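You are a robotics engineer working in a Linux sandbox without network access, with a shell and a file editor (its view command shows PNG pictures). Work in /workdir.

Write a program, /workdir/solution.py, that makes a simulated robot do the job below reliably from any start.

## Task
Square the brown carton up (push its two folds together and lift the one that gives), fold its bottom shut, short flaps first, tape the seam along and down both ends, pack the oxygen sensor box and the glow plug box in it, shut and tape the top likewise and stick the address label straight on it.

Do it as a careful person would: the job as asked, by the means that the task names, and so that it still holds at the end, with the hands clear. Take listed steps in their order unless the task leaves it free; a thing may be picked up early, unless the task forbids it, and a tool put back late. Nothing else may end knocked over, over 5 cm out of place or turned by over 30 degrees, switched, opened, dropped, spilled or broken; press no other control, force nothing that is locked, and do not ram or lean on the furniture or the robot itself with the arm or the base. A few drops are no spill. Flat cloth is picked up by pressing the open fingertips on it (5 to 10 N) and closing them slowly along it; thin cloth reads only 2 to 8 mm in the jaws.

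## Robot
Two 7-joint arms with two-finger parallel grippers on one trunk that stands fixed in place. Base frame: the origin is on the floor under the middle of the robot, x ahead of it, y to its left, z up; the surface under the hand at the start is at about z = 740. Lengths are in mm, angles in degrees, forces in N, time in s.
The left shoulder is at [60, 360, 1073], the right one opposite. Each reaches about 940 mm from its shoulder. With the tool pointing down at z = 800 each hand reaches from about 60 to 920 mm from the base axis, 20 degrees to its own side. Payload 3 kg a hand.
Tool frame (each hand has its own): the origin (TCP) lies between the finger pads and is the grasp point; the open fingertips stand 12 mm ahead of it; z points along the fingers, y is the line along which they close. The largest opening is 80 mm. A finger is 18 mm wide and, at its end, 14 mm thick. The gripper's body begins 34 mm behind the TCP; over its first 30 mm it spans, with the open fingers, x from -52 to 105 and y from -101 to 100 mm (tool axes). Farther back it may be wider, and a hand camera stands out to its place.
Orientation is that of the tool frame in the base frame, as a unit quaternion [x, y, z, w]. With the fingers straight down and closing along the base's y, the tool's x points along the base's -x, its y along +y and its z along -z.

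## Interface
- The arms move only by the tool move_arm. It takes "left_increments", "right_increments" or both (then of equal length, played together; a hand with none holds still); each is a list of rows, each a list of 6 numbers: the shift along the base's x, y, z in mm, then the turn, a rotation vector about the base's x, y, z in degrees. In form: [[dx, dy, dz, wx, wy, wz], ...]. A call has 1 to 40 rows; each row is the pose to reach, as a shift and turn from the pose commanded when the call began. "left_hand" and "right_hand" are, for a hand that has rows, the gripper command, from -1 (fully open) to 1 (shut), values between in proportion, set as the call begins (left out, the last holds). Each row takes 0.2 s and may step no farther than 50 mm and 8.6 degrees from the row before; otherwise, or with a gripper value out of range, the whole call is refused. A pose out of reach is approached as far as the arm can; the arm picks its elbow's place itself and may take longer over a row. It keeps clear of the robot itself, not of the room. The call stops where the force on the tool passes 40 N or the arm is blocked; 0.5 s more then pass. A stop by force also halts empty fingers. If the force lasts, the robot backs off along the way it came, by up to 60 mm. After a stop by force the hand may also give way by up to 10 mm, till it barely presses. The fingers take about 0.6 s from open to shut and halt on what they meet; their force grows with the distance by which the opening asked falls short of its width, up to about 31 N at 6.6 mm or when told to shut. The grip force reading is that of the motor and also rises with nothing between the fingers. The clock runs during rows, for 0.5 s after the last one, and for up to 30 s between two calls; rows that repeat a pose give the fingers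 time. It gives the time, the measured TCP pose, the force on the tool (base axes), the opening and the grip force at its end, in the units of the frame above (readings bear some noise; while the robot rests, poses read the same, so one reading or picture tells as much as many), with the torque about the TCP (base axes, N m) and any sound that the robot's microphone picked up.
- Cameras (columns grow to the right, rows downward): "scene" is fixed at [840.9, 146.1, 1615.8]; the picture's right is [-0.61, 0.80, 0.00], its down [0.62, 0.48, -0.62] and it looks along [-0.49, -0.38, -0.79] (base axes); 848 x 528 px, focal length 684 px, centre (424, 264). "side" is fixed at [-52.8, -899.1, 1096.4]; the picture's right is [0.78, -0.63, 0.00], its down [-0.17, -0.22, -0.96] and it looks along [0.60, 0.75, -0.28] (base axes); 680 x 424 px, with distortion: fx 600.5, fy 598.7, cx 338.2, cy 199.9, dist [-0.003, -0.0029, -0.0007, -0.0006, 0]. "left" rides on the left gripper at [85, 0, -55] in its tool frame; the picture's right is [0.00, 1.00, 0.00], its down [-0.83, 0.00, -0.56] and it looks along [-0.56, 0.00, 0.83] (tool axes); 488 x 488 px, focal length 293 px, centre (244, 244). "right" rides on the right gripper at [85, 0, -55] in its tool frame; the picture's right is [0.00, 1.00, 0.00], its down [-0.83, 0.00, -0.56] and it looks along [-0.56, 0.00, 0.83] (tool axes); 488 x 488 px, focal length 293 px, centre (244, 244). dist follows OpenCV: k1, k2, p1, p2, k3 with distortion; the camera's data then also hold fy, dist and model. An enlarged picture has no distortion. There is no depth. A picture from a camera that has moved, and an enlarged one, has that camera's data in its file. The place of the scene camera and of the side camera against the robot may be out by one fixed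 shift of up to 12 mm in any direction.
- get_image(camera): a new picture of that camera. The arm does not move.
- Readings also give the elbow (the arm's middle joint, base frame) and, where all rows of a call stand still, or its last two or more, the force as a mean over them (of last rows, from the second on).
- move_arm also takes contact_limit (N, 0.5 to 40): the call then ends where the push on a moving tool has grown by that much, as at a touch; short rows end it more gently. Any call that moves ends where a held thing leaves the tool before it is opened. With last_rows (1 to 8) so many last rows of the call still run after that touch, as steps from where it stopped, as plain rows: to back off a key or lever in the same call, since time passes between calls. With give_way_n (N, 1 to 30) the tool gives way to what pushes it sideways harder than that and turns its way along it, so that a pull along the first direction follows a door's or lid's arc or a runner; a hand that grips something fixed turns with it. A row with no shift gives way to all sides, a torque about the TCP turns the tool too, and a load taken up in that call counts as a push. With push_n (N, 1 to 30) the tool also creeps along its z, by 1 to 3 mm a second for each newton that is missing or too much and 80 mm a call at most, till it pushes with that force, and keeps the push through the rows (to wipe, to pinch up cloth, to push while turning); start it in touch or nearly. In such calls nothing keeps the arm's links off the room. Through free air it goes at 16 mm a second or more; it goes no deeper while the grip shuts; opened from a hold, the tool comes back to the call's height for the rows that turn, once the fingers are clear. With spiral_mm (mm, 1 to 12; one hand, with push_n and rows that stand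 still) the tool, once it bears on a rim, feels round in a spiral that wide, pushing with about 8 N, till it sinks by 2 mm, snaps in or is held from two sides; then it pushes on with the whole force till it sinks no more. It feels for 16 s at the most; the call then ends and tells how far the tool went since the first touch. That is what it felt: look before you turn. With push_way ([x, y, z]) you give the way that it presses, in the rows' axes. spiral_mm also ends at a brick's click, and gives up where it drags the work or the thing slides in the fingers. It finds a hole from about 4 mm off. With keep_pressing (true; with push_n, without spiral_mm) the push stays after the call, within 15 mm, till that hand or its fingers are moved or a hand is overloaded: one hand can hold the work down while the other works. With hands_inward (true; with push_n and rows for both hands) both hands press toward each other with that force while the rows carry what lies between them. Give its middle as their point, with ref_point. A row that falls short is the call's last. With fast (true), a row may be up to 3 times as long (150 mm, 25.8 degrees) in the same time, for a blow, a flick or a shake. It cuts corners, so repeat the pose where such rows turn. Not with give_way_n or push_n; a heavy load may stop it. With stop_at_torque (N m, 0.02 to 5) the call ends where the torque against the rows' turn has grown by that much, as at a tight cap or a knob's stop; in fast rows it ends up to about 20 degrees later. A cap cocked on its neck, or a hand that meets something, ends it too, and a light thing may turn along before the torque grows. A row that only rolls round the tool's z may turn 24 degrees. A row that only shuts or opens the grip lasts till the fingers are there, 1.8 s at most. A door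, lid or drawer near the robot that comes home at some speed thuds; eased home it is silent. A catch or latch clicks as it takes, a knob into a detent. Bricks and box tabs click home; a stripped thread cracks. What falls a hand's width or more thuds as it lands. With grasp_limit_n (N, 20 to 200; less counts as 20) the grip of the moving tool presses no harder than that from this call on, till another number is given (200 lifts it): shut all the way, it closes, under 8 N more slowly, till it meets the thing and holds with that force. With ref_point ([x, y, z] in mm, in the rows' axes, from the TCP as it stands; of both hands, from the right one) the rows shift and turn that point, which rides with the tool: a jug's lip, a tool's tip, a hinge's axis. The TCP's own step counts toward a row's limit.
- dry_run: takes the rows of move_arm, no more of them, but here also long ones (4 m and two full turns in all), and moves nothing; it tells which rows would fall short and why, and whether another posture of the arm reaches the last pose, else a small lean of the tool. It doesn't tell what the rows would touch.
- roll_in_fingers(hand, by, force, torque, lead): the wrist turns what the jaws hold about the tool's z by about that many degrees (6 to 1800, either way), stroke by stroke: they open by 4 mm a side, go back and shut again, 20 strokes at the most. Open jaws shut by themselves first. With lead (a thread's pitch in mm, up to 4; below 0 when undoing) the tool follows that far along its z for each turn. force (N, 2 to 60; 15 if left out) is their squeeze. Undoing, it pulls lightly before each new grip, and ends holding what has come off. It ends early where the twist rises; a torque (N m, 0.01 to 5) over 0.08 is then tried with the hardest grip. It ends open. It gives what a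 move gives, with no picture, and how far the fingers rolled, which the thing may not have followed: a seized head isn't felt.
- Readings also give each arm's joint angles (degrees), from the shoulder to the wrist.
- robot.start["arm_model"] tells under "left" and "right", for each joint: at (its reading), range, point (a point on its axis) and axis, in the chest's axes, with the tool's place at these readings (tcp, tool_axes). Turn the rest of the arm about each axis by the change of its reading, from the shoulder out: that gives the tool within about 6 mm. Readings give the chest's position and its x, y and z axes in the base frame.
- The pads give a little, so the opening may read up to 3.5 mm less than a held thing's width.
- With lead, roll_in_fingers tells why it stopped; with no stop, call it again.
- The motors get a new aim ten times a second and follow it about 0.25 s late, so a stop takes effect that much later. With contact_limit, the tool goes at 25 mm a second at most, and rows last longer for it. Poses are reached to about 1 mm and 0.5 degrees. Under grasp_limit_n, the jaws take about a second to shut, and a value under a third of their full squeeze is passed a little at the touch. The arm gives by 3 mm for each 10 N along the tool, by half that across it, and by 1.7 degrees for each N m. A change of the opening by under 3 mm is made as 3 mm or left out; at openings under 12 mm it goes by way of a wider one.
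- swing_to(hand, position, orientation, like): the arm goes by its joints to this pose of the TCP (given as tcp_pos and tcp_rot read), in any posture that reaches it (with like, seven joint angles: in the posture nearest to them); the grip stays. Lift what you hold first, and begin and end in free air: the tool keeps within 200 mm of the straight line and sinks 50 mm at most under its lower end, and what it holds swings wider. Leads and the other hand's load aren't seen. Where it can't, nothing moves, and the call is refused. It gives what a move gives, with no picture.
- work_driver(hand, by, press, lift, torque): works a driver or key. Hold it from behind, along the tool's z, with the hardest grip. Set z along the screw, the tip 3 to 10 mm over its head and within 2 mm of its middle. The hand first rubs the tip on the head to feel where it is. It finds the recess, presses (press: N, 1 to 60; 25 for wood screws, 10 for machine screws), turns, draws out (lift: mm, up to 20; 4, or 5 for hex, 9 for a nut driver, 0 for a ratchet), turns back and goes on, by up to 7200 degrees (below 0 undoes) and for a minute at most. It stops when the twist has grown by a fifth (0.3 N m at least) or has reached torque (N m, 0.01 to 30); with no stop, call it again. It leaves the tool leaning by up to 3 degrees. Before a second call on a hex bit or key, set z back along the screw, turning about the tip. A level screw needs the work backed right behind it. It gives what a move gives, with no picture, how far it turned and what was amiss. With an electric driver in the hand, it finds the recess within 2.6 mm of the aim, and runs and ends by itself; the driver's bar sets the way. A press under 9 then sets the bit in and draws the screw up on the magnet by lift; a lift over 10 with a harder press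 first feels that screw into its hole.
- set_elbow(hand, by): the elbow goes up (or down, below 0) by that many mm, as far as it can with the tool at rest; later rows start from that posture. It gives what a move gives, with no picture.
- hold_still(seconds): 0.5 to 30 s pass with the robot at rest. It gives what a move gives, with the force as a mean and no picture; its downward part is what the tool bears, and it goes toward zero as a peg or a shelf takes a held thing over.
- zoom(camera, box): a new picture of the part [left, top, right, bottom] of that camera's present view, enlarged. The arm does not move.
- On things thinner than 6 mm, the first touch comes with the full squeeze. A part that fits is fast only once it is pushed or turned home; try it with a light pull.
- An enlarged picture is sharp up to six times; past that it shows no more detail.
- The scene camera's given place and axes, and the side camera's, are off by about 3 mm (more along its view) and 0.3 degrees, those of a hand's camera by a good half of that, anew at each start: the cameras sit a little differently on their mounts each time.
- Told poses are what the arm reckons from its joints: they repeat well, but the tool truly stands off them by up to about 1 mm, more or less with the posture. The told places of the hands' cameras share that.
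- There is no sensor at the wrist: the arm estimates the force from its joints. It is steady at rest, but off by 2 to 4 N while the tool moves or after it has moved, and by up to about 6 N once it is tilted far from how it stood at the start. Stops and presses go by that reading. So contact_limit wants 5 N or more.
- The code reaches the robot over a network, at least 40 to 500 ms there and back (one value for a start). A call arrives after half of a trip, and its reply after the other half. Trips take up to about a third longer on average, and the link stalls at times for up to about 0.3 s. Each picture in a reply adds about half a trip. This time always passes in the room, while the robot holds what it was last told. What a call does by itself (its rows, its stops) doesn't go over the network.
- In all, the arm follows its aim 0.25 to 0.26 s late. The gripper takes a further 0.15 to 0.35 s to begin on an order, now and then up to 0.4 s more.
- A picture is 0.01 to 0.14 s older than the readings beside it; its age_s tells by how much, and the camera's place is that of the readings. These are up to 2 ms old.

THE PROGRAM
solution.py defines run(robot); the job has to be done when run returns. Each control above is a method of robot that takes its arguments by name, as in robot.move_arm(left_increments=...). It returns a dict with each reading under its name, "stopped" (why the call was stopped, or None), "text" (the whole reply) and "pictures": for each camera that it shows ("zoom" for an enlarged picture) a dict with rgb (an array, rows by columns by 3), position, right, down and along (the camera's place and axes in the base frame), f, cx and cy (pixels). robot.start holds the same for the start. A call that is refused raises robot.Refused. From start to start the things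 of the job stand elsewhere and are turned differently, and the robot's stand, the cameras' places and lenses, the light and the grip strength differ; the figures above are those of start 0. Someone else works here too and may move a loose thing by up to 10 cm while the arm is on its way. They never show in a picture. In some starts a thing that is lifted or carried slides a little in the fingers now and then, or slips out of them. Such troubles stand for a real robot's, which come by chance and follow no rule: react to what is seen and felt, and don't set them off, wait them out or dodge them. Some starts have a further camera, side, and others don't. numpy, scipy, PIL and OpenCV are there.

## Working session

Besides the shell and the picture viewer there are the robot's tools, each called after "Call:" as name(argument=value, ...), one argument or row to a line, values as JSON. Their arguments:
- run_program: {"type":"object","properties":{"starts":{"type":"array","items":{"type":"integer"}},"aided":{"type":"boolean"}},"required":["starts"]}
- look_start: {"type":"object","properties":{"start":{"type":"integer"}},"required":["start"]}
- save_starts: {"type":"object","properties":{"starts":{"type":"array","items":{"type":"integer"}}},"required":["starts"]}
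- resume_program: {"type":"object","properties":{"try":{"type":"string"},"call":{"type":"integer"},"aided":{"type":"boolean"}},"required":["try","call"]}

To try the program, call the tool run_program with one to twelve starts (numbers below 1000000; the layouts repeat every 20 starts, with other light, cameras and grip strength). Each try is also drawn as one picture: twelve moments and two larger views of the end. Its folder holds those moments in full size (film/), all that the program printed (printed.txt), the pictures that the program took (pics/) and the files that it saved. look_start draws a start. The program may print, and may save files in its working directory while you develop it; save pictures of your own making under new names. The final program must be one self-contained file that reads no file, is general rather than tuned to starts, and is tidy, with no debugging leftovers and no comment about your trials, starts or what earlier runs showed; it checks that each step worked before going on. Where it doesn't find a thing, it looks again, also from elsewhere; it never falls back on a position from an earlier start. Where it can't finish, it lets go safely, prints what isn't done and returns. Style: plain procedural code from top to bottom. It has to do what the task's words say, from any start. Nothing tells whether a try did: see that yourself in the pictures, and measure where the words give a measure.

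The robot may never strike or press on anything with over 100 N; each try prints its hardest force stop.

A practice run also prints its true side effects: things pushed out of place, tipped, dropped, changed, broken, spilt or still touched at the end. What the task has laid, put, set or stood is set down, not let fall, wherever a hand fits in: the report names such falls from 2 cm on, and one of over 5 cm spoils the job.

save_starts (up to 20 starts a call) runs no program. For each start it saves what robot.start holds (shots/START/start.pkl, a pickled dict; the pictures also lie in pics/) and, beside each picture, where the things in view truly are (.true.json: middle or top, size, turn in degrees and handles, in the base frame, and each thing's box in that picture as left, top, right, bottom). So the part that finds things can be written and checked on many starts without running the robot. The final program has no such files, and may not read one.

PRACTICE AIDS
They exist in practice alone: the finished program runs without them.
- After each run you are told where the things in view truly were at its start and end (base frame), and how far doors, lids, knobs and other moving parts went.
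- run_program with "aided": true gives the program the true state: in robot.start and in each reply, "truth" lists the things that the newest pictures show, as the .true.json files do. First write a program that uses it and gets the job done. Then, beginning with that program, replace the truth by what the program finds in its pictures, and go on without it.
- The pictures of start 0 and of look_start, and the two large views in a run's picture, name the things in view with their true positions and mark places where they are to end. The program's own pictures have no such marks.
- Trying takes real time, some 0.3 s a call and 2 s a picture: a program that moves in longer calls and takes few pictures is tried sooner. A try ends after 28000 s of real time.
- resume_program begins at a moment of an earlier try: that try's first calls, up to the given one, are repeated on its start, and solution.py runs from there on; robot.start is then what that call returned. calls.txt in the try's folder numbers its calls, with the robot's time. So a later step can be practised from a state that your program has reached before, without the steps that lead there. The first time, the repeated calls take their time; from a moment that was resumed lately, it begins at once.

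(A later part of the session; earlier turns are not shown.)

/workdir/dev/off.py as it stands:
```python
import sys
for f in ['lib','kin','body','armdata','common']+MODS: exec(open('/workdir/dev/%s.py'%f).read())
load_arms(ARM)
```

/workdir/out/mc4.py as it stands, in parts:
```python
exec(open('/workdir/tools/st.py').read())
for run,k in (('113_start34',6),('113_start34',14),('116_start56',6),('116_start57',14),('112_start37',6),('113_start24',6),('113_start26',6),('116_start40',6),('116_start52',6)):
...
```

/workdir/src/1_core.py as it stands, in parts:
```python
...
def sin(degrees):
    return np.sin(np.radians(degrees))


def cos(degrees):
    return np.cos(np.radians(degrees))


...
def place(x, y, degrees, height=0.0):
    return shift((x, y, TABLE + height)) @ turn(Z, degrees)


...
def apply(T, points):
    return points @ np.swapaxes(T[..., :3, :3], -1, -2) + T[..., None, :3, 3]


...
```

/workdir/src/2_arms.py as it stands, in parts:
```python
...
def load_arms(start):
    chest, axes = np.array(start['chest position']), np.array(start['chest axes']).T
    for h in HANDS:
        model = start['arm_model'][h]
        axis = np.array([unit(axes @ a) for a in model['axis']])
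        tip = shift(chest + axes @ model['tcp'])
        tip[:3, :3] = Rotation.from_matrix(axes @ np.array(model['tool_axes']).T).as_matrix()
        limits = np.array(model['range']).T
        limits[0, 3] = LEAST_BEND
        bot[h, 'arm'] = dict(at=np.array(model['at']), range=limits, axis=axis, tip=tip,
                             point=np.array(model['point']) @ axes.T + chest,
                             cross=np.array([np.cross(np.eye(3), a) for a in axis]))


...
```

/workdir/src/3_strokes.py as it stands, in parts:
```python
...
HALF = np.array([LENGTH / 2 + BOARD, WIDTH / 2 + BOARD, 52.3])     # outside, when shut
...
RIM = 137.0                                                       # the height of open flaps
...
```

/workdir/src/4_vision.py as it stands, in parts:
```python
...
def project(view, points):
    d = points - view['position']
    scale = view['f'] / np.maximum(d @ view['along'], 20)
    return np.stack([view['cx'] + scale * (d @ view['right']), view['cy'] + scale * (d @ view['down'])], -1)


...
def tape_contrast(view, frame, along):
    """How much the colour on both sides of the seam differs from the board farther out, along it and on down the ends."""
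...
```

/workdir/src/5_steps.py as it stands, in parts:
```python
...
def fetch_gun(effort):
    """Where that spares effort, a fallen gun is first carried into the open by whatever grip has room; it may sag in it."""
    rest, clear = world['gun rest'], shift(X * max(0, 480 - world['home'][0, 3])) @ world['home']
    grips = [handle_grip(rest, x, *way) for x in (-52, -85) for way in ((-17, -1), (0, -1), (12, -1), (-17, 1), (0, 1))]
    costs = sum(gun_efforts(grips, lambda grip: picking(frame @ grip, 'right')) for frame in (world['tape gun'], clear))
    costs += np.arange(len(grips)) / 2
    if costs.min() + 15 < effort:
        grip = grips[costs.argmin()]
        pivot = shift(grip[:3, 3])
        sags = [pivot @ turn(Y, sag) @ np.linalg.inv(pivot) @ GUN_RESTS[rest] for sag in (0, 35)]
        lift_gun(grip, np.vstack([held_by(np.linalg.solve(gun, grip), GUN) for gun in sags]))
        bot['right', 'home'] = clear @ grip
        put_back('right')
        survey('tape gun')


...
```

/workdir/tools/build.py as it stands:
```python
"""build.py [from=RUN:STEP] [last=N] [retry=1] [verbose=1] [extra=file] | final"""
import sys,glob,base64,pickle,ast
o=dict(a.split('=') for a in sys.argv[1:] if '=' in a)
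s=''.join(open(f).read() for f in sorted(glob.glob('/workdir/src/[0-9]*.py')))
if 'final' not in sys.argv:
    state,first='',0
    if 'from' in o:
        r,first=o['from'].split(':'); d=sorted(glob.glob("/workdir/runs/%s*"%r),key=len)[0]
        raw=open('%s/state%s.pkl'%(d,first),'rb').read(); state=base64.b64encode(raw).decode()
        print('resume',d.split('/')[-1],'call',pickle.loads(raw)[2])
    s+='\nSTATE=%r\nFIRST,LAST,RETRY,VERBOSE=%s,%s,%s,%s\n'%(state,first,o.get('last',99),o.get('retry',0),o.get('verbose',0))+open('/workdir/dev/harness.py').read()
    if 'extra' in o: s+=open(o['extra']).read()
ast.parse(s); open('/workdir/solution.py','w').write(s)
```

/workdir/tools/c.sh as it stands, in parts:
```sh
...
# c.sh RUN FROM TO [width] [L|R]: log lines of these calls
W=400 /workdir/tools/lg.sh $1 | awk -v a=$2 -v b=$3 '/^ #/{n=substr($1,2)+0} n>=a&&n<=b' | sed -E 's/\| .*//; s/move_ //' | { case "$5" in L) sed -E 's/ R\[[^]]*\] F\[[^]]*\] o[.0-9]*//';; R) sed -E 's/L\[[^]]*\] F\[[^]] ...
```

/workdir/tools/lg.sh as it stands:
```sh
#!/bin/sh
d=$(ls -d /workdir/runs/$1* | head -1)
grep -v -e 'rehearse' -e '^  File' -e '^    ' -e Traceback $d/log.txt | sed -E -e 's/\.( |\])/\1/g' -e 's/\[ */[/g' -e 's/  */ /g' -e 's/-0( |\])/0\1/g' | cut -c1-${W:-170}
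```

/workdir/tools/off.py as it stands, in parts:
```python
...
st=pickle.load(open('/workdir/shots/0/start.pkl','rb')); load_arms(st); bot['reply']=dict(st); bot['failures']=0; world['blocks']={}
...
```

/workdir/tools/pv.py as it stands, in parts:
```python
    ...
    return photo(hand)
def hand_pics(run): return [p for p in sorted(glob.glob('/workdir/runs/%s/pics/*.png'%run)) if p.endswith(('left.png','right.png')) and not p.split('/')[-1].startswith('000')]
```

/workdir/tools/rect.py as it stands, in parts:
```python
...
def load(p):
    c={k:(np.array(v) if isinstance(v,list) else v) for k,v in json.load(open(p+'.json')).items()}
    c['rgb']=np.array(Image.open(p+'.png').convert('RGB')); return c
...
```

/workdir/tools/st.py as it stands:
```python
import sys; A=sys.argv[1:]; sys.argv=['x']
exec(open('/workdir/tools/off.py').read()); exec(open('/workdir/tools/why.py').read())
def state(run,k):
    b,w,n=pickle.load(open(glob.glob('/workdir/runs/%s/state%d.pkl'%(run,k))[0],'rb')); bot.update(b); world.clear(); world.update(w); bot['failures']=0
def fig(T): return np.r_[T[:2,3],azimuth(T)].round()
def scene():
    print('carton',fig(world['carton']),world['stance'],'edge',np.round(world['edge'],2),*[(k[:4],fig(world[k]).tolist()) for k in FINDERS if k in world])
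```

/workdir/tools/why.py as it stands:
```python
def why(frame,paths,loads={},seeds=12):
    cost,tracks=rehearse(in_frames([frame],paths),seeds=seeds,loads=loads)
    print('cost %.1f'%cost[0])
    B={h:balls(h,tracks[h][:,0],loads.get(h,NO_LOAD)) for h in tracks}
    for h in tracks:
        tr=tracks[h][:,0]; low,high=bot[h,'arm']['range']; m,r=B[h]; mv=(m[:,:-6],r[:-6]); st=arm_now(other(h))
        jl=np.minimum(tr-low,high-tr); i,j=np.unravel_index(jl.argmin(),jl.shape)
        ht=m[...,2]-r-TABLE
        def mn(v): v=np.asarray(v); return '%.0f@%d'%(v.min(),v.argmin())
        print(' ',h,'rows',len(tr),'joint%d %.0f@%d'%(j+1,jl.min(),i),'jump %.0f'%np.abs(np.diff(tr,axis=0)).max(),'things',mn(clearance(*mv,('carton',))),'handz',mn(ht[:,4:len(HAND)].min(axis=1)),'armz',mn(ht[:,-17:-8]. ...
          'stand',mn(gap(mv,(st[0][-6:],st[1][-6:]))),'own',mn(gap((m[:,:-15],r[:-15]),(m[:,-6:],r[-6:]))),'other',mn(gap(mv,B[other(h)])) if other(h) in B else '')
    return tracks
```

```bash
cd /workdir && W=400 tools/lg.sh 125_start47 | grep -v -E "^ ?(fit|edge|feeder|leaflet|oxygen|glow|rehearse|tape gun)" | sed -E 's/L\[[^]]*\] F\[[^]]*\] o[.0-9]* //; s/\(\[[^)]*\)//; s/move_ //' | grep -E "note|STEP|gun|\| \[|stopped|thud|home|Trouble|o2" | cut -c1-120 | head -60
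```

```text
 #160 swing R[350 -713 1001] F[0 2 0] o79.6 | [384 -686 769] 10.0 t0 
 gun plate down [385.9 -685.9 11.1] [384.0, -686.0, 769.0] 10.0
 gun plate down [383.5 -686.3 10.6] [384.0, -686.0, 769.0] 10.0
 #170 R[256 -728 768] F[2 2 2] o22.0 | [384 -686 769] 11.0 t0 
 #171 R[256 -728 768] F[1 2 2] o22.0 
note MOVED #172 red tape gun [384.0, -686.0, 769.0] 11.0 -> [434.0, -676.0, 916.0] 10.0 73
 #172 R[396 -700 1054] F[-2 1 -6] o22.0 | [434 -676 916] 10.0 t73 
note MOVED #173 red tape gun [434.0, -676.0, 916.0] 10.0 -> [347.0, -621.0, 874.0] 147.0 127
 #173 R[412 -685 992] F[-2 0 0] o22.0 | [347 -621 874] 147.0 t127 
note MOVED #174 red tape gun [347.0, -621.0, 874.0] 147.0 -> [392.0, -651.0, 768.0] 146.0 177
 #174 R[506 -748 769] F[2 -1 2] o22.0 | [392 -651 768] 146.0 t177 
 #175 R[506 -748 769] F[-1 1 -1] o80.0 | [391 -653 768] 146.0 t174 
 #176 R[506 -748 969] F[0 1 -2] o80.0 | [390 -655 768] 146.0 t174 
 gun plate up [388.3 -659.1 144.9] [390.0, -655.0, 768.0] 146.0
note awkward [769.4 40.3 94.8]
note MOVED #187 red tape gun [390.0, -655.0, 768.0] 146.0 -> [389.0, -663.0, 767.0] 144.0 176
 #187 swing R[422 -703 996] F[1 0 0] o80.0 | [389 -663 767] 144.0 t176 
 #188 R[421 -702 997] F[1 0 0] o80.0 | [387 -665 768] 144.0 t174 
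 #189 R[421 -702 997] F[1 0 -2] o80.0 | [387 -665 767] 144.0 t175 
 #190 R[421 -702 997] F[1 0 -2] o80.0 | [388 -665 767] 144.0 t176 
 gun plate up [388 -663.5 143.5] [389.0, -664.0, 767.0] 144.0
note MOVED #192 red tape gun [389.0, -664.0, 767.0] 144.0 -> [386.0, -669.0, 767.0] 144.0 174
 #192 R[419 -708 837] F[-1 2 1] o80.0 | [386 -669 767] 144.0 t174 
 gun plate up [387.8 -666.9 142.9] [388.0, -668.0, 767.0] 144.0
 #194 R[419 -709 767] F[-1 2 1] o80.0 | [386 -671 767] 143.0 t176 
 #195 R[419 -709 766] F[-2 2 1] o39.7 | [386 -672 767] 142.0 t176 
```

```bash
cd /workdir && sed -i 's/for x in (-52, -85)/for x in (-64, -90)/' src/5_steps.py dev/x_fetch.py && python3 tools/build.py from=116_start47:6 verbose=4 extra=dev/x_fetch.py; cat > tools/g.sh <<'E'
#!/bin/bash
# g.sh RUN [from]: the gun's story
W=400 /workdir/tools/lg.sh $1 | awk -v a=${2:-0} '/^ #/{n=substr($1,2)+0} n>=a' | grep -v -E "^ ?(fit|edge|feeder|leaflet|oxygen|glow|rehearse|tape gun|note MOVED)" | sed -E 's/L\[[^]]*\] F\[[^]]*\] o[.0-9]* //; s/\(\[[^)]*\)//; s/move_ //' | grep -E "note|STEP|^ gun|stopped|thud|home|Trouble|o[2-5][0-9]\." | cut -c1-110 | head -${N:-50}
E
chmod +x tools/g.sh
```

```text
resume 116_start47 call 159
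```

Call:
resume_program(
  try="116_start47",
  call=159,
  aided=true,
)

```text
start 47: the program ran to its end; ended at 836 s after 138 calls; force stops 0; side effects: none; picture: runs/126_start47/film.png
truly, at the start (base frame, mm): brown carton middle [370.0, -265.0, 742.0], turned -90.0 degrees; oxygen sensor box middle [257.0, 59.0, 760.0], turned 92.0 degrees; brown carton inside top [326.0, -265.0, 828.0], turned -90.0 degrees; glow plug box middle [378.0, 84.0, 757.0], turned 116.0 degrees; address label middle [485.0, -10.0, 815.0], turned -90.0 degrees; brown carton back top flap middle [464.0, -435.0, 752.0], turned to 0.0 degrees (shut 90.0, open 0.0); brown carton back wall middle [370.0, -435.0, 752.0], turned to 178.0 degrees (shut 90.0, open 0.0); brown carton right wall middle [370.0, -470.0, 745.0], turned to 2.0 degrees (shut 90.0, open 0.0); label feeder middle [511.0, -10.0, 777.0], turned -90.0 degrees; brown carton front top flap middle [464.0, -265.0, 742.0], turned to 0.0 degrees (shut 90.0, open 0.0); leaflet middle [769.0, -350.0, 873.0], turned -90.0 degrees; brown carton left top flap middle [460.0, -230.0, 749.0], turned to 0.0 degrees (shut 90.0, open 0.0); brown carton back bottom flap middle [276.0, -435.0, 752.0], turned to 0.0 degrees (shut 90.0, open 0.0); brown carton right bottom flap middle [280.0, -470.0, 745.0], turned to -0.0 degrees (shut 90.0, open 0.0); brown carton left wall middle [370.0, -230.0, 749.0], turned to 2.0 degrees (shut 90.0, open 0.0); red tape gun middle [384.0, -686.0, 769.0], turned 10.0 degrees
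truly, at the end (base frame, mm): brown carton middle [389.0, -171.0, 876.0], turned -145.0 degrees; oxygen sensor box middle [257.0, 59.0, 760.0], turned 92.0 degrees; brown carton inside top [439.0, -242.0, 921.0], turned -145.0 degrees; glow plug box middle [378.0, 84.0, 757.0], turned 116.0 degrees; address label middle [485.0, -10.0, 815.0], turned -90.0 degrees; red tape gun middle [383.0, -686.0, 769.0], turned 11.0 degrees; brown carton front bottom flap middle [409.0, -199.0, 953.0], turned to 52.6 degrees (shut 90.0, open 0.0); brown carton left bottom flap middle [502.0, -197.0, 918.0], turned to 96.8 degrees (shut 90.0, open 0.0); brown carton left wall middle [537.0, -173.0, 876.0], turned to 88.5 degrees (shut 90.0, open 0.0); brown carton back bottom flap middle [466.0, -287.0, 953.0], turned to 52.6 degrees (shut 90.0, open 0.0); brown carton right wall middle [338.0, -313.0, 876.0], turned to 88.5 degrees (shut 90.0, open 0.0); brown carton right bottom flap middle [374.0, -289.0, 918.0], turned to 97.2 degrees (shut 90.0, open 0.0); brown carton back wall middle [486.0, -315.0, 876.0], turned to 91.5 degrees (shut 90.0, open 0.0); label feeder middle [511.0, -10.0, 777.0], turned -90.0 degrees
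truly, parts that move: brown carton back top flap turns from 90 (shut) to 0 (open) degrees: 0 at the start, 0 to 0.8 on the way, 0.8 at the end; brown carton back wall turns from 90 (shut) to 0 (open) degrees: 178 at the start, 91.5 to 178 on the way, 91.5 at the end; brown carton right wall turns from 90 (shut) to 0 (open) degrees: 2 at the start, 2 to 88.5 on the way, 88.5 at the end; brown carton front top flap turns from 90 (shut) to 0 (open) degrees: 0 at the start, 0 to 0.7 on the way, 0.7 at the end; brown carton left top flap turns from 90 (shut) to 0 (open) degrees: 0 at the start, 0 to 0 on the way, -0 at the end; brown carton back bottom flap turns from 90 (shut) to 0 (open) degrees: 0 at the start, 0 to 52.6 on the way, 52.6 at the end; brown carton right bottom flap turns from 90 (shut) to 0 (open) degrees: -0 at the start, -0 to 97.2 on the way, 97.2 at the end; brown carton left wall turns from 90 (shut) to 0 (open) degrees: 2 at the start, 2 to 88.5 on the way, 88.5 at the end
home True
```

```bash
cd /workdir && tools/g.sh 126_start47 194
```

```text
 #195 R[428 -717 765] F[0 2 -1] o22.0 | [389 -666 768] 143.0 t177 
 #196 R[428 -717 765] F[0 2 -1] o22.0 
 #197 R[428 -717 996] F[0 2 -5] o22.0  | [389 -666 997] 143.0 t177 
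note direct room -19
 #198 swing R[484 -514 1205] F[0 1 -4] o22.0  | [424 -497 1189] -180.0 t166 
 #199 swing R[695 -312 1137] F[0 0 -4] o22.0  | [661 -260 1124] 139.0 t167 
 #200 swing R[749 -171 1072] F[-2 0 -2] o22.0  | [736 -108 1065] 118.0 t172 
 #201 swing R[749 -171 1072] F[0 0 -4] o22.0  | [736 -108 1066] 118.0 t172 
 #202 swing R[758 -26 994] F[-1 1 -5] o22.0  | [771 37 995] 94.0 t177 
 #203 R[758 -24 997] F[1 0 -6] o22.0  | [770 39 999] 95.0 t177 
 #204 R[758 -24 787] F[0 -1 -4] o22.0  | [770 39 789] 95.0 t177 
 #205 R[758 -24 766] F[0 2 -4] o22.0 ["stopped in row 9 (right hand): the force on the tool changed by as much
 #206 R[758 -24 766] F[0 2 0] o56.0  | [769 39 767] 95.0 t176 
 #207 R[759 -25 836] F[-2 0 -2] o56.0 | [770 39 767] 95.0 t176 
 gun plate up [766.7 38 93.8] [768.0, 38.0, 767.0] 95.0
 gun plate up [762 39.8 93.8] [767.0, 37.0, 767.0] 94.0
STEP 6 recovery 219
 gun plate up [755 33.4 92.2] [754.0, 33.0, 767.0] 93.0
 gun plate up [754.8 31.7 91.4] [753.0, 31.0, 767.0] 92.0
 #229 R[740 -31 766] F[-1 1 1] o22.0 | [755 31 768] 92.0 t177 
 #230 R[740 -31 766] F[-1 1 1] o22.0 
 #231 R[740 -32 995] F[0 0 -6] o22.0  | [755 30 996] 92.0 t177 
note direct room -38
 #232 swing R[483 -514 1205] F[1 1 -5] o22.0  | [543 -532 1219] -1.0 t165 
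 #233 swing R[414 -682 995] F[1 1 -2] o22.0  | [478 -688 997] 11.0 t177 
 #234 R[415 -682 996] F[0 2 -4] o22.0  | [478 -687 998] 11.0 t177 
 #235 R[414 -681 786] F[0 2 -2] o22.0  | [478 -687 788] 11.0 t177 
 #236 R[415 -682 766] F[0 -1 -1] o22.0 ["stopped in row 10 (right hand): the force on the tool changed by as m
 #237 R[414 -682 765] F[0 0 -1] o56.0  | [479 -685 767] 11.0 t176 
 #238 R[413 -682 834] F[1 2 1] o56.0 
 gun plate up [479.6 -685.3 10.8] [479.0, -685.0, 767.0] 11.0
 gun plate up [479.3 -687.4 10.8] [479.0, -685.0, 767.0] 11.0
 gun plate up [478.2 -685.4 10.9] [479.0, -685.0, 767.0] 11.0
 gun plate up [480.1 -684.9 11 ] [479.0, -685.0, 767.0] 11.0
 #259 R[343 -694 768] F[0 1 -1] o22.0 | [479 -687 768] 11.0 t176 
 #260 R[343 -694 768] F[0 1 -1] o22.0 
 #261 R[484 -667 1054] F[1 1 -6] o22.0 | [515 -678 911] 12.0 t106 
 #262 R[404 -679 1008] F[-1 -1 0] o22.0 | [326 -646 883] 145.0 t62 
 #263 R[506 -748 769] F[-1 2 -1] o22.0 | [370 -675 770] 145.0 t1 
 gun plate down [370.3 -678.5 146.8] [372.0, -676.0, 769.0] 146.0
 gun plate down [368.8 -672.2 146.5] [372.0, -676.0, 769.0] 146.0
 gun plate down [371.8 -674.1 146 ] [372.0, -676.0, 769.0] 146.0
 #284 R[412 -681 771] F[-1 2 2] o22.0 | [372 -675 769] 146.0 t0 
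 #285 R[412 -681 771] F[-3 3 5] o22.0 
 #286 R[412 -681 1001] F[-1 1 -5] o22.0  | [372 -675 999] 146.0 t0 
 #287 swing R[350 -710 1001] F[0 3 -4] o22.0  | [383 -686 999] 11.0 t0 
 #288 R[350 -710 1001] F[0 2 -4] o22.0  | [383 -686 999] 11.0 t1 
 #289 R[350 -710 791] F[-1 3 -4] o22.0  | [383 -686 790] 11.0 t0 
 #290 R[350 -710 771] F[-1 2 -2] o22.0 ["stopped in row 9 (right hand): the force on the tool changed by as mu
 #291 R[350 -710 771] F[0 2 1] o56.0  
```

```bash
cd /workdir && cat > tools/strips.py <<'E'
# strips.py out.png RUNGLOB : unrolled seam (end wall | top | end wall) of each tape check, 1 px/mm; works without the harness log
import json
exec(open('/workdir/tools/st.py').read())
tiles=[]
for d in sorted(glob.glob('/workdir/runs/'+A[1])):
    V=[]
    for j in sorted(glob.glob(d+'/pics/*t.json')):
        v={k:np.array(x) if isinstance(x,list) else x for k,x in json.load(open(j)).items()}; v['file']=j[:-4]+'png'
        v['target']=v['position']+330*(v['along']*cos(11)-v['down']*sin(11)); V.append(v)
    for a,b in zip(V,V[1:]):
        t=(a['target']+b['target'])/2
        if not(a['file'].endswith('left.png') and b['file'].endswith('right.png') and np.linalg.norm(a['target']-b['target'])<12 and np.linalg.norm(a['position']-b['position'])>450): continue
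        h=RIM if t[2]>890 else HALF[2]
        for v in (a,b): v['rgb']=cv2.imread(v['file'])[...,::-1]
        s=np.degrees(np.arctan2(*(a['position']-t)[1::-1]))
        F=[place(*t[:2],(z+90)%180-90,h) for k in (10,22,34) for z in (s-k,s+k)]
        f=max(F,key=lambda f:np.sort(np.max([tape_contrast(v,f,np.arange(-110,111,5)) for v in (a,b)],axis=0))[:6].mean())
        y,s=np.meshgrid(np.arange(-36,36),np.arange(-200,200),indexing='ij'); x=s.clip(-HALF[0],HALF[0]); R=np.zeros((72,400,3))
        for v in (a,b):
            px=project(v,apply(f,np.stack([x,y,HALF[2]-abs(s-x)],-1))).astype(np.float32); r=cv2.GaussianBlur(cv2.remap(v['rgb'],px-0.5,None,cv2.INTER_LINEAR).astype(np.float32),(0,0),0.8)+1
            side=np.sign((v['position']-t)@f[:3,0])
            for m in (s*side>HALF[0],(s*side>=0)&(s*side<=HALF[0])): R[m]=(r[m]/np.median(r[m&(abs(y)>30)],axis=0)-1)*250+128
        T=np.pad(np.clip(R,0,255).astype(np.uint8)[...,::-1],((0,4),(0,6),(0,0))).copy()
        for k in (-1,1):
            for e in (20,40,60): T[:6,int(200+k*(HALF[0]+e))]=255
        cv2.putText(T,d.split('start')[-1]+('b' if h==RIM else 't'),(180,70),0,0.4,(0,255,255),1); tiles.append(T)
n=3; tiles+=[np.zeros_like(tiles[0])]*(-len(tiles)%n)
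cv2.imwrite(A[0],np.vstack([np.hstack(tiles[i:i+n]) for i in range(0,len(tiles),n)]))
E
python3 tools/strips.py /tmp/t.png '122_*'
```

```text
Traceback (most recent call last):
  File "/workdir/tools/strips.py", line 27, in <module>
    n=3; tiles+=[np.zeros_like(tiles[0])]*(-len(tiles)%n)
                               ~~~~~^^^
IndexError: list index out of range
```

View /tmp/t.png

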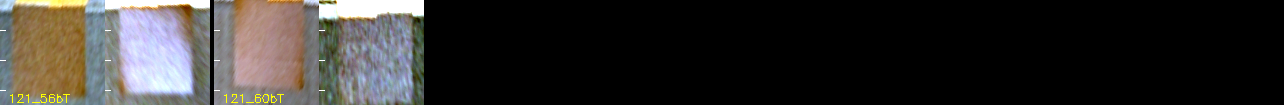

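```bash
cd /workdir && sed -i "s/cos(11)-v\['down'\]/cos(11)+v['down']/" tools/strips.py && python3 tools/strips.py /tmp/t.png '122_*'
```

```text
(no output)
```

View /tmp/t.png

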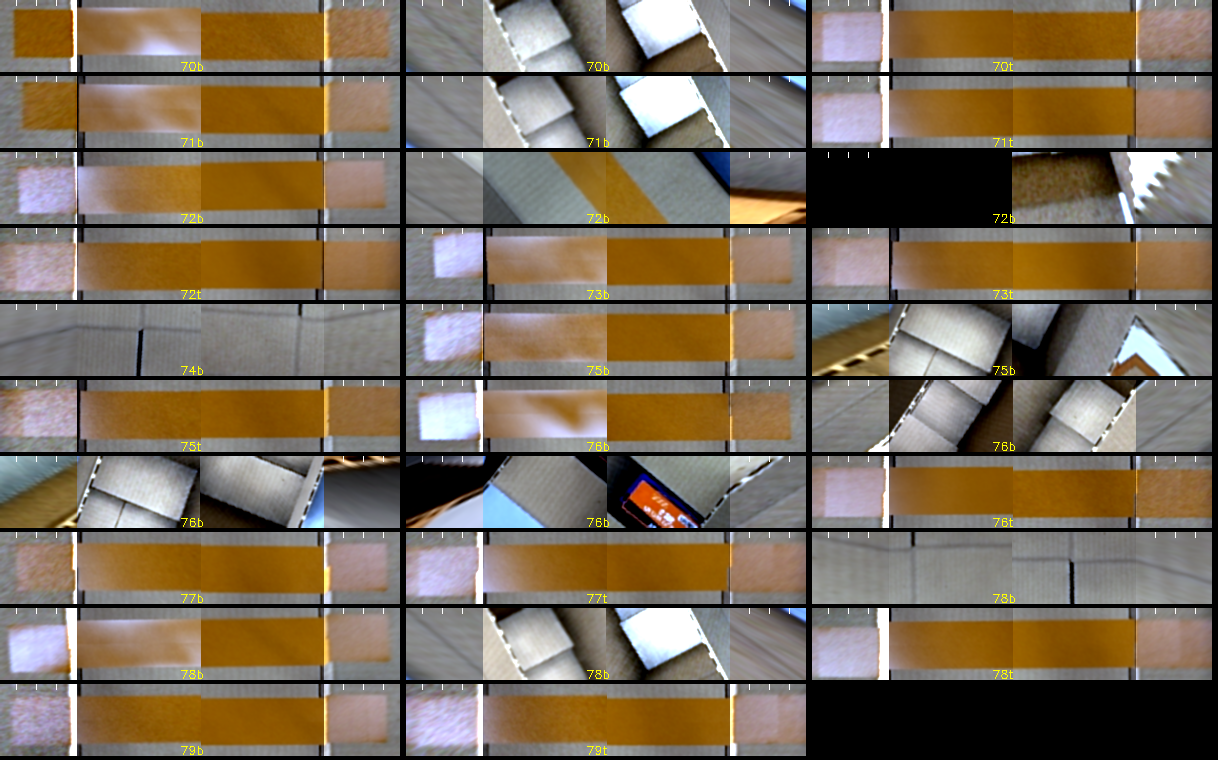

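```bash
cd /workdir && sed -i "s/^        h=RIM if t\[2\]>890 else HALF\[2\]/        h=RIM if t[2]>890 else HALF[2]\n        if abs(t[2]-TABLE-h-HALF[2])>5: continue/" tools/strips.py && python3 tools/build.py final && cp solution.py final_v18.py && python3 -m pyflakes solution.py; awk 'length>130' solution.py | wc -l
```

```text
0
python3.13: No module named pyflakes
```

Call:
run_program(
  starts=[80,81,82,83,84,85,86,87,88,89,93,94],
)

```text
start 80: the program ran to its end; ended at 1782 s after 616 calls; force stops 0; side effects: none; picture: runs/127_start80/film.png
truly, at the start (base frame, mm): brown carton middle [370.0, -215.0, 742.0], turned -90.0 degrees; oxygen sensor box middle [353.0, -21.0, 760.0], turned 133.0 degrees; brown carton inside top [325.0, -215.0, 828.0], turned -90.0 degrees; glow plug box middle [326.0, 179.0, 757.0], turned -155.0 degrees; address label middle [485.0, 40.0, 815.0], turned -90.0 degrees; label feeder middle [511.0, 40.0, 777.0], turned -90.0 degrees; brown carton back top flap middle [464.0, -385.0, 752.0], turned to 0.0 degrees (shut 90.0, open 0.0); brown carton right top flap middle [460.0, -420.0, 745.0], turned to -0.0 degrees (shut 90.0, open 0.0); brown carton back wall middle [370.0, -385.0, 752.0], turned to 178.0 degrees (shut 90.0, open 0.0); brown carton right wall middle [370.0, -420.0, 745.0], turned to 2.0 degrees (shut 90.0, open 0.0); brown carton back bottom flap middle [276.0, -385.0, 752.0], turned to 0.0 degrees (shut 90.0, open 0.0); brown carton right bottom flap middle [280.0, -420.0, 745.0], turned to -0.0 degrees (shut 90.0, open 0.0); red tape gun middle [384.0, -636.0, 769.0], turned 10.0 degrees; brown carton front top flap middle [464.0, -215.0, 742.0], turned to 0.0 degrees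 (shut 90.0, open 0.0); brown carton left top flap middle [460.0, -180.0, 749.0], turned to 0.0 degrees (shut 90.0, open 0.0); brown carton left wall middle [370.0, -180.0, 749.0], turned to 2.0 degrees (shut 90.0, open 0.0)
truly, at the end (base frame, mm): brown carton middle [444.0, -213.0, 792.0], turned 38.0 degrees; oxygen sensor box middle [505.0, -288.0, 764.0], turned -51.0 degrees; brown carton inside top [498.0, -281.0, 748.0], turned 38.0 degrees; glow plug box middle [509.0, -290.0, 801.0], turned 129.0 degrees; address label middle [529.0, -315.0, 845.0], turned -51.0 degrees; brown carton back top flap middle [527.0, -314.0, 843.0], turned to 90.6 degrees (shut 90.0, open 0.0); brown carton left top flap middle [437.0, -329.0, 833.0], turned to 98.5 degrees (shut 90.0, open 0.0); brown carton left wall middle [404.0, -357.0, 792.0], turned to 89.1 degrees (shut 90.0, open 0.0)
truly, parts that move: brown carton back top flap turns from 90 (shut) to 0 (open) degrees: 0 at the start, -12.2 to 90.6 on the way, 90.6 at the end; brown carton right top flap turns from 90 (shut) to 0 (open) degrees: -0 at the start, -0.4 to 172 on the way, 98.1 at the end; brown carton back wall turns from 90 (shut) to 0 (open) degrees: 178 at the start, 45 to 178 on the way, 90.9 at the end; brown carton right wall turns from 90 (shut) to 0 (open) degrees: 2 at the start, 2 to 135 on the way, 89.1 at the end; brown carton back bottom flap turns from 90 (shut) to 0 (open) degrees: 0 at the start, -11.9 to 90.7 on the way, 90.1 at the end; brown carton right bottom flap turns from 90 (shut) to 0 (open) degrees: -0 at the start, -0 to 172 on the way, 93.9 at the end; brown carton front top flap turns from 90 (shut) to 0 (open) degrees: 0 at the start, -12.4 to 90.7 on the way,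 90.6 at the end; brown carton left top flap turns from 90 (shut) to 0 (open) degrees: 0 at the start, 0 to 172 on the way, 98.5 at the end
trouble: stopped in row 5 (left hand): the held thing left the tool; the commanded pose is now the measured one
trouble: stopped in row 12 (right hand): the held thing left the tool; the commanded pose is now the measured one
the label lies 0 degrees off straight
the carton is packed, taped and labelled

start 81: the program ran to its end; ended at 1443 s after 534 calls; force stops 0; side effects: none; picture: runs/127_start81/film.png
truly, at the start (base frame, mm): brown carton middle [440.0, -226.0, 742.0], turned -86.0 degrees; oxygen sensor box middle [401.0, 20.0, 760.0], turned 117.0 degrees; brown carton inside top [395.0, -229.0, 828.0], turned -86.0 degrees; glow plug box middle [454.0, 201.0, 757.0], turned 45.0 degrees; address label middle [590.0, 38.0, 815.0], turned -65.0 degrees; brown carton back top flap middle [544.0, -390.0, 752.0], turned to 0.0 degrees (shut 90.0, open 0.0); brown carton back wall middle [450.0, -395.0, 752.0], turned to 178.0 degrees (shut 90.0, open 0.0); brown carton front top flap middle [533.0, -220.0, 742.0], turned to 0.0 degrees (shut 90.0, open 0.0); brown carton right top flap middle [542.0, -425.0, 745.0], turned to -0.0 degrees (shut 90.0, open 0.0); brown carton left top flap middle [527.0, -185.0, 749.0], turned to 0.0 degrees (shut 90.0, open 0.0); brown carton right wall middle [453.0, -431.0, 745.0], turned to 2.0 degrees (shut 90.0, open 0.0); brown carton left wall middle [437.0, -191.0, 749.0], turned to 2.0 degrees (shut 90.0, open 0.0); brown carton back bottom flap middle [357.0, -401.0, 752.0], turned to 0.0 degrees (shut 90.0, open 0.0); brown carton front bottom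 flap middle [346.0, -232.0, 742.0], turned to 0.0 degrees (shut 90.0, open 0.0); brown carton right bottom flap middle [363.0, -436.0, 745.0], turned to -0.0 degrees (shut 90.0, open 0.0); brown carton left bottom flap middle [348.0, -197.0, 749.0], turned to 0.0 degrees (shut 90.0, open 0.0)
truly, at the end (base frame, mm): brown carton middle [522.0, -119.0, 792.0], turned 33.0 degrees; oxygen sensor box middle [573.0, -200.0, 764.0], turned 124.0 degrees; brown carton inside top [570.0, -191.0, 748.0], turned 33.0 degrees; glow plug box middle [572.0, -199.0, 801.0], turned -57.0 degrees; address label middle [594.0, -228.0, 845.0], turned -56.0 degrees
truly, parts that move: brown carton back top flap turns from 90 (shut) to 0 (open) degrees: 0 at the start, -11.7 to 90.7 on the way, 90.6 at the end; brown carton back wall turns from 90 (shut) to 0 (open) degrees: 178 at the start, 45 to 178 on the way, 89.8 at the end; brown carton front top flap turns from 90 (shut) to 0 (open) degrees: 0 at the start, -11.8 to 90.6 on the way, 90.6 at the end; brown carton right top flap turns from 90 (shut) to 0 (open) degrees: -0 at the start, -0 to 172 on the way, 97 at the end; brown carton left top flap turns from 90 (shut) to 0 (open) degrees: 0 at the start, 0 to 172 on the way, 97.7 at the end; brown carton right wall turns from 90 (shut) to 0 (open) degrees: 2 at the start, 2 to 135 on the way, 90.2 at the end; brown carton left wall turns from 90 (shut) to 0 (open) degrees: 2 at the start, 2 to 135 on the way, 90.2 at the end; brown carton back bottom flap turns from 90 (shut) to 0 (open) degrees: 0 at the start, -11.7 to 90.8 on the way, 90.2 at the end
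the label lies 1 degrees off straight
the carton is packed, taped and labelled

start 82: the program ran to its end; ended at 1679 s after 608 calls; force stops 0; side effects: none; picture: runs/127_start82/film.png
truly, at the start (base frame, mm): oxygen sensor box middle [352.0, -4.0, 760.0], turned 86.0 degrees; brown carton inside top [325.0, -227.0, 828.0], turned -80.0 degrees; glow plug box middle [427.0, 153.0, 757.0], turned -64.0 degrees; address label middle [543.0, -56.0, 815.0], turned -74.0 degrees; brown carton back top flap middle [489.0, -371.0, 752.0], turned to 0.0 degrees (shut 90.0, open 0.0); label feeder middle [568.0, -49.0, 777.0], turned -74.0 degrees; brown carton back wall middle [397.0, -387.0, 752.0], turned to 178.0 degrees (shut 90.0, open 0.0); brown carton front top flap middle [461.0, -204.0, 742.0], turned to 0.0 degrees (shut 90.0, open 0.0); brown carton right top flap middle [491.0, -407.0, 745.0], turned to -0.0 degrees (shut 90.0, open 0.0); brown carton left top flap middle [452.0, -170.0, 749.0], turned to 0.0 degrees (shut 90.0, open 0.0); brown carton right wall middle [403.0, -422.0, 745.0], turned to 2.0 degrees (shut 90.0, open 0.0); brown carton left wall middle [363.0, -185.0, 749.0], turned to 2.0 degrees (shut 90.0, open 0.0); brown carton back bottom flap middle [304.0, -402.0, 752.0], turned to 0.0 degrees (shut 90.0, open 0.0); brown carton front bottom flap middle [276.0, -235.0, 742.0], turned to 0.0 degrees (shut 90.0, open 0.0); brown carton right bottom flap middle [314.0, -436.0, 745.0], turned to -0.0 degrees (shut 90.0, open 0.0); brown carton left bottom flap middle [274.0, -199.0, 749.0], turned to 0.0 degrees (shut 90.0, open 0.0)
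truly, at the end (base frame, mm): brown carton middle [446.0, -226.0, 792.0], turned 38.0 degrees; oxygen sensor box middle [506.0, -301.0, 764.0], turned 128.0 degrees; brown carton inside top [499.0, -294.0, 748.0], turned 38.0 degrees; glow plug box middle [492.0, -286.0, 801.0], turned 128.0 degrees; address label middle [522.0, -328.0, 845.0], turned -51.0 degrees; brown carton back top flap middle [528.0, -327.0, 843.0], turned to 90.6 degrees (shut 90.0, open 0.0); brown carton left top flap middle [438.0, -342.0, 833.0], turned to 98.0 degrees (shut 90.0, open 0.0); brown carton front top flap middle [472.0, -259.0, 843.0], turned to 90.6 degrees (shut 90.0, open 0.0); brown carton left wall middle [405.0, -369.0, 792.0], turned to 89.2 degrees (shut 90.0, open 0.0); brown carton back wall middle [555.0, -360.0, 792.0], turned to 90.8 degrees (shut 90.0, open 0.0)
truly, parts that move: brown carton back top flap turns from 90 (shut) to 0 (open) degrees: 0 at the start, -12 to 90.6 on the way, 90.6 at the end; brown carton back wall turns from 90 (shut) to 0 (open) degrees: 178 at the start, 45 to 178 on the way, 90.8 at the end; brown carton front top flap turns from 90 (shut) to 0 (open) degrees: 0 at the start, -12 to 90.7 on the way, 90.6 at the end; brown carton right top flap turns from 90 (shut) to 0 (open) degrees: -0 at the start, -0 to 172 on the way, 97.6 at the end; brown carton left top flap turns from 90 (shut) to 0 (open) degrees: 0 at the start, 0 to 172 on the way, 98 at the end; brown carton right wall turns from 90 (shut) to 0 (open) degrees: 2 at the start, 2 to 135 on the way, 89.2 at the end; brown carton left wall turns from 90 (shut) to 0 (open) degrees: 2 at the start, 2 to 135 on the way, 89.2 at the end; brown carton back bottom flap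 turns from 90 (shut) to 0 (open) degrees: 0 at the start, -11.8 to 90.6 on the way, 90.1 at the end
trouble: stopped in row 6 (right hand): the held thing left the tool; the commanded pose is now the measured one
trouble: stopped (right hand): the held thing left the tool; the commanded pose is now the measured one
the label lies 0 degrees off straight
the carton is packed, taped and labelled

start 83: the program ran to its end; ended at 1524 s after 622 calls; force stops 0; side effects: none; picture: runs/127_start83/film.png
truly, at the start (base frame, mm): oxygen sensor box middle [421.0, 2.0, 760.0], turned 171.0 degrees; brown carton inside top [425.0, -165.0, 828.0], turned -90.0 degrees; glow plug box middle [388.0, 141.0, 757.0], turned 60.0 degrees; address label middle [585.0, 90.0, 815.0], turned -90.0 degrees; brown carton back wall middle [470.0, -335.0, 752.0], turned to 178.0 degrees (shut 90.0, open 0.0); brown carton right wall middle [470.0, -370.0, 745.0], turned to 2.0 degrees (shut 90.0, open 0.0); brown carton back top flap middle [564.0, -335.0, 752.0], turned to 0.0 degrees (shut 90.0, open 0.0); brown carton right top flap middle [560.0, -370.0, 745.0], turned to -0.0 degrees (shut 90.0, open 0.0); brown carton back bottom flap middle [376.0, -335.0, 752.0], turned to 0.0 degrees (shut 90.0, open 0.0); brown carton right bottom flap middle [380.0, -370.0, 745.0], turned to -0.0 degrees (shut 90.0, open 0.0); label feeder middle [611.0, 90.0, 777.0], turned -90.0 degrees; brown carton front top flap middle [564.0, -165.0, 742.0], turned to 0.0 degrees (shut 90.0, open 0.0); red tape gun middle [484.0, -586.0, 769.0], turned 10.0 degrees; brown carton left wall middle [470.0, -130.0, 749.0], turned to 2.0 degrees (shut 90.0, open 0.0); brown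 carton front bottom flap middle [376.0, -165.0, 742.0], turned to 0.0 degrees (shut 90.0, open 0.0); brown carton left top flap middle [560.0, -130.0, 749.0], turned to 0.0 degrees (shut 90.0, open 0.0)
truly, at the end (base frame, mm): brown carton middle [519.0, -110.0, 792.0], turned 32.0 degrees; oxygen sensor box middle [572.0, -190.0, 764.0], turned 123.0 degrees; brown carton inside top [566.0, -183.0, 748.0], turned 32.0 degrees; glow plug box middle [572.0, -190.0, 801.0], turned -57.0 degrees; address label middle [589.0, -216.0, 845.0], turned -57.0 degrees; red tape gun middle [483.0, -584.0, 769.0], turned 11.0 degrees
truly, parts that move: brown carton back wall turns from 90 (shut) to 0 (open) degrees: 178 at the start, 45 to 178 on the way, 90.7 at the end; brown carton right wall turns from 90 (shut) to 0 (open) degrees: 2 at the start, 2 to 135 on the way, 89.3 at the end; brown carton back top flap turns from 90 (shut) to 0 (open) degrees: 0 at the start, -11.9 to 90.6 on the way, 90.5 at the end; brown carton right top flap turns from 90 (shut) to 0 (open) degrees: -0 at the start, -0.2 to 172 on the way, 96.5 at the end; brown carton back bottom flap turns from 90 (shut) to 0 (open) degrees: 0 at the start, -11.9 to 90.6 on the way, 90.1 at the end; brown carton right bottom flap turns from 90 (shut) to 0 (open) degrees: -0 at the start, -0 to 172 on the way, 92.2 at the end; brown carton front top flap turns from 90 (shut) to 0 (open) degrees: 0 at the start, -12 to 90.6 on the way, 90.5 at the end; brown carton left wall turns from 90 (shut) to 0 (open) degrees: 2 at the start, 2 to 135 on the way, 89.3 at the end
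trouble: stopped (left hand): the held thing left the tool; the commanded pose is now the measured one
trouble: stopped in row 17 (right hand): the held thing left the tool; the commanded pose is now the measured one
the label lies 0 degrees off straight
the carton is packed, taped and labelled

start 84: the program ran to its end; ended at 1391 s after 518 calls; force stops 0; side effects: none; picture: runs/127_start84/film.png
truly, at the start (base frame, mm): brown carton middle [370.0, -165.0, 742.0], turned -90.0 degrees; oxygen sensor box middle [310.0, 40.0, 760.0], turned -2.0 degrees; brown carton inside top [325.0, -165.0, 828.0], turned -90.0 degrees; glow plug box middle [283.0, 150.0, 757.0], turned -118.0 degrees; address label middle [485.0, 90.0, 815.0], turned -90.0 degrees; label feeder middle [511.0, 90.0, 777.0], turned -90.0 degrees; leaflet middle [769.0, -250.0, 873.0], turned -90.0 degrees; brown carton left top flap middle [460.0, -130.0, 749.0], turned to 0.0 degrees (shut 90.0, open 0.0); brown carton left wall middle [370.0, -130.0, 749.0], turned to 2.0 degrees (shut 90.0, open 0.0); brown carton front top flap middle [464.0, -165.0, 742.0], turned to 0.0 degrees (shut 90.0, open 0.0); brown carton back top flap middle [464.0, -335.0, 752.0], turned to 0.0 degrees (shut 90.0, open 0.0); brown carton right top flap middle [460.0, -370.0, 745.0], turned to -0.0 degrees (shut 90.0, open 0.0); brown carton left bottom flap middle [280.0, -130.0, 749.0], turned to 0.0 degrees (shut 90.0, open 0.0); brown carton back wall middle [370.0, -335.0, 752.0], turned to 178.0 degrees (shut 90.0, open 0.0); brown carton front bottom flap middle [276.0, -165.0, 742.0], turned to 0.0 degrees (shut 90.0, open 0.0); brown carton right wall middle [370.0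, -370.0, 745.0], turned to 2.0 degrees (shut 90.0, open 0.0)
truly, at the end (base frame, mm): brown carton middle [459.0, -206.0, 792.0], turned 30.0 degrees; oxygen sensor box middle [507.0, -286.0, 764.0], turned -60.0 degrees; brown carton inside top [503.0, -281.0, 748.0], turned 30.0 degrees; glow plug box middle [500.0, -275.0, 801.0], turned -59.0 degrees; address label middle [522.0, -320.0, 845.0], turned -60.0 degrees; brown carton back top flap middle [525.0, -319.0, 843.0], turned to 90.6 degrees (shut 90.0, open 0.0); brown carton left top flap middle [435.0, -321.0, 834.0], turned to 97.1 degrees (shut 90.0, open 0.0); brown carton back wall middle [547.0, -356.0, 792.0], turned to 90.3 degrees (shut 90.0, open 0.0); red tape gun middle [386.0, -585.0, 769.0], turned 10.0 degrees
truly, parts that move: brown carton left top flap turns from 90 (shut) to 0 (open) degrees: 0 at the start, 0 to 172 on the way, 97.1 at the end; brown carton left wall turns from 90 (shut) to 0 (open) degrees: 2 at the start, 2 to 135 on the way, 89.7 at the end; brown carton front top flap turns from 90 (shut) to 0 (open) degrees: 0 at the start, -12.1 to 90.7 on the way, 90.6 at the end; brown carton back top flap turns from 90 (shut) to 0 (open) degrees: 0 at the start, -12.1 to 90.6 on the way, 90.6 at the end; brown carton right top flap turns from 90 (shut) to 0 (open) degrees: -0 at the start, -0 to 171.5 on the way, 96.3 at the end; brown carton left bottom flap turns from 90 (shut) to 0 (open) degrees: 0 at the start, 0 to 172 on the way, 92.1 at the end; brown carton back wall turns from 90 (shut) to 0 (open) degrees: 178 at the start, 45 to 178 on the way, 90.3 at the end; brown carton front bottom flap turns from 90 (shut) to 0 (open) degrees: 0 at the start, -12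 to 90.6 on the way, 90.2 at the end
the label lies 1 degrees off straight
the carton is packed, taped and labelled

start 85: the program ran to its end; ended at 1405 s after 511 calls; force stops 0; side effects: none; picture: runs/127_start85/film.png
truly, at the start (base frame, mm): brown carton middle [447.0, -182.0, 742.0], turned -97.0 degrees; oxygen sensor box middle [285.0, 34.0, 760.0], turned 179.0 degrees; brown carton inside top [402.0, -176.0, 828.0], turned -97.0 degrees; glow plug box middle [319.0, 108.0, 757.0], turned -166.0 degrees; address label middle [485.0, 40.0, 815.0], turned -90.0 degrees; label feeder middle [511.0, 40.0, 777.0], turned -90.0 degrees; brown carton back wall middle [425.0, -350.0, 752.0], turned to 178.0 degrees (shut 90.0, open 0.0); brown carton back top flap middle [519.0, -362.0, 752.0], turned to 0.0 degrees (shut 90.0, open 0.0); brown carton right wall middle [421.0, -385.0, 745.0], turned to 2.0 degrees (shut 90.0, open 0.0); brown carton right top flap middle [510.0, -396.0, 745.0], turned to -0.0 degrees (shut 90.0, open 0.0); brown carton back bottom flap middle [332.0, -338.0, 752.0], turned to 0.0 degrees (shut 90.0, open 0.0); brown carton front top flap middle [540.0, -193.0, 742.0], turned to 0.0 degrees (shut 90.0, open 0.0); brown carton left wall middle [451.0, -147.0, 749.0], turned to 2.0 degrees (shut 90.0, open 0.0); brown carton left top flap middle [540.0, -158.0, 749.0], turned to 0.0 degrees (shut 90.0, open 0.0); brown carton right bottom flap middle [332.0, -374.0, 745.0], turned to -0.0 degrees (shut 90.0, open 0.0); brown carton front bottom flap middle [354.0, -170.0, 742.0], turned to 0.0 degrees (shut 90.0, open 0.0)
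truly, at the end (base frame, mm): brown carton middle [461.0, -205.0, 792.0], turned 30.0 degrees; oxygen sensor box middle [502.0, -276.0, 764.0], turned -60.0 degrees; brown carton inside top [504.0, -281.0, 748.0], turned 30.0 degrees; glow plug box middle [501.0, -273.0, 801.0], turned -60.0 degrees; address label middle [526.0, -318.0, 845.0], turned -60.0 degrees; brown carton back top flap middle [528.0, -318.0, 843.0], turned to 90.6 degrees (shut 90.0, open 0.0); brown carton left top flap middle [437.0, -319.0, 834.0], turned to 97.4 degrees (shut 90.0, open 0.0); brown carton back wall middle [550.0, -355.0, 792.0], turned to 90.7 degrees (shut 90.0, open 0.0)
truly, parts that move: brown carton back wall turns from 90 (shut) to 0 (open) degrees: 178 at the start, 45 to 178 on the way, 90.7 at the end; brown carton back top flap turns from 90 (shut) to 0 (open) degrees: 0 at the start, -12 to 90.6 on the way, 90.6 at the end; brown carton right wall turns from 90 (shut) to 0 (open) degrees: 2 at the start, 2 to 135 on the way, 89.3 at the end; brown carton right top flap turns from 90 (shut) to 0 (open) degrees: -0 at the start, -0.3 to 172 on the way, 97.2 at the end; brown carton back bottom flap turns from 90 (shut) to 0 (open) degrees: 0 at the start, -12.1 to 90.6 on the way, 90.2 at the end; brown carton front top flap turns from 90 (shut) to 0 (open) degrees: 0 at the start, -12.6 to 90.6 on the way, 90.6 at the end; brown carton left wall turns from 90 (shut) to 0 (open) degrees: 2 at the start, 2 to 135 on the way, 89.3 at the end; brown carton left top flap turns from 90 (shut) to 0 (open) degrees: 0 at the start, 0 to 172 on the way, 97.4 at the end
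the label lies 0 degrees off straight
the carton is packed, taped and labelled

start 86: the program ran to its end; ended at 1606 s after 533 calls; force stops 0; side effects: none; picture: runs/127_start86/film.png
truly, at the start (base frame, mm): brown carton middle [399.0, -164.0, 742.0], turned -76.0 degrees; oxygen sensor box middle [438.0, 59.0, 760.0], turned 5.0 degrees; brown carton inside top [356.0, -175.0, 828.0], turned -76.0 degrees; glow plug box middle [372.0, 191.0, 757.0], turned -42.0 degrees; address label middle [502.0, 220.0, 815.0], turned -104.0 degrees; label feeder middle [527.0, 213.0, 777.0], turned -104.0 degrees; brown carton back top flap middle [531.0, -306.0, 752.0], turned to 0.0 degrees (shut 90.0, open 0.0); brown carton back wall middle [440.0, -329.0, 752.0], turned to 178.0 degrees (shut 90.0, open 0.0); brown carton front top flap middle [490.0, -141.0, 742.0], turned to 0.0 degrees (shut 90.0, open 0.0); leaflet middle [780.0, -102.0, 873.0], turned -100.0 degrees; brown carton left top flap middle [478.0, -108.0, 749.0], turned to 0.0 degrees (shut 90.0, open 0.0); brown carton left wall middle [390.0, -130.0, 749.0], turned to 2.0 degrees (shut 90.0, open 0.0); brown carton back bottom flap middle [349.0, -352.0, 752.0], turned to 0.0 degrees (shut 90.0, open 0.0); red tape gun middle [463.0, -541.0, 769.0], turned 14.0 degrees; brown carton front bottom flap middle [308.0, -187.0, 742.0], turned to 0.0 degrees (shut 90.0, open 0.0); brown carton left bottom flap middle [303.0, -152.0, 749.0], turned to 0.0 degrees (shut 90.0, open 0.0)
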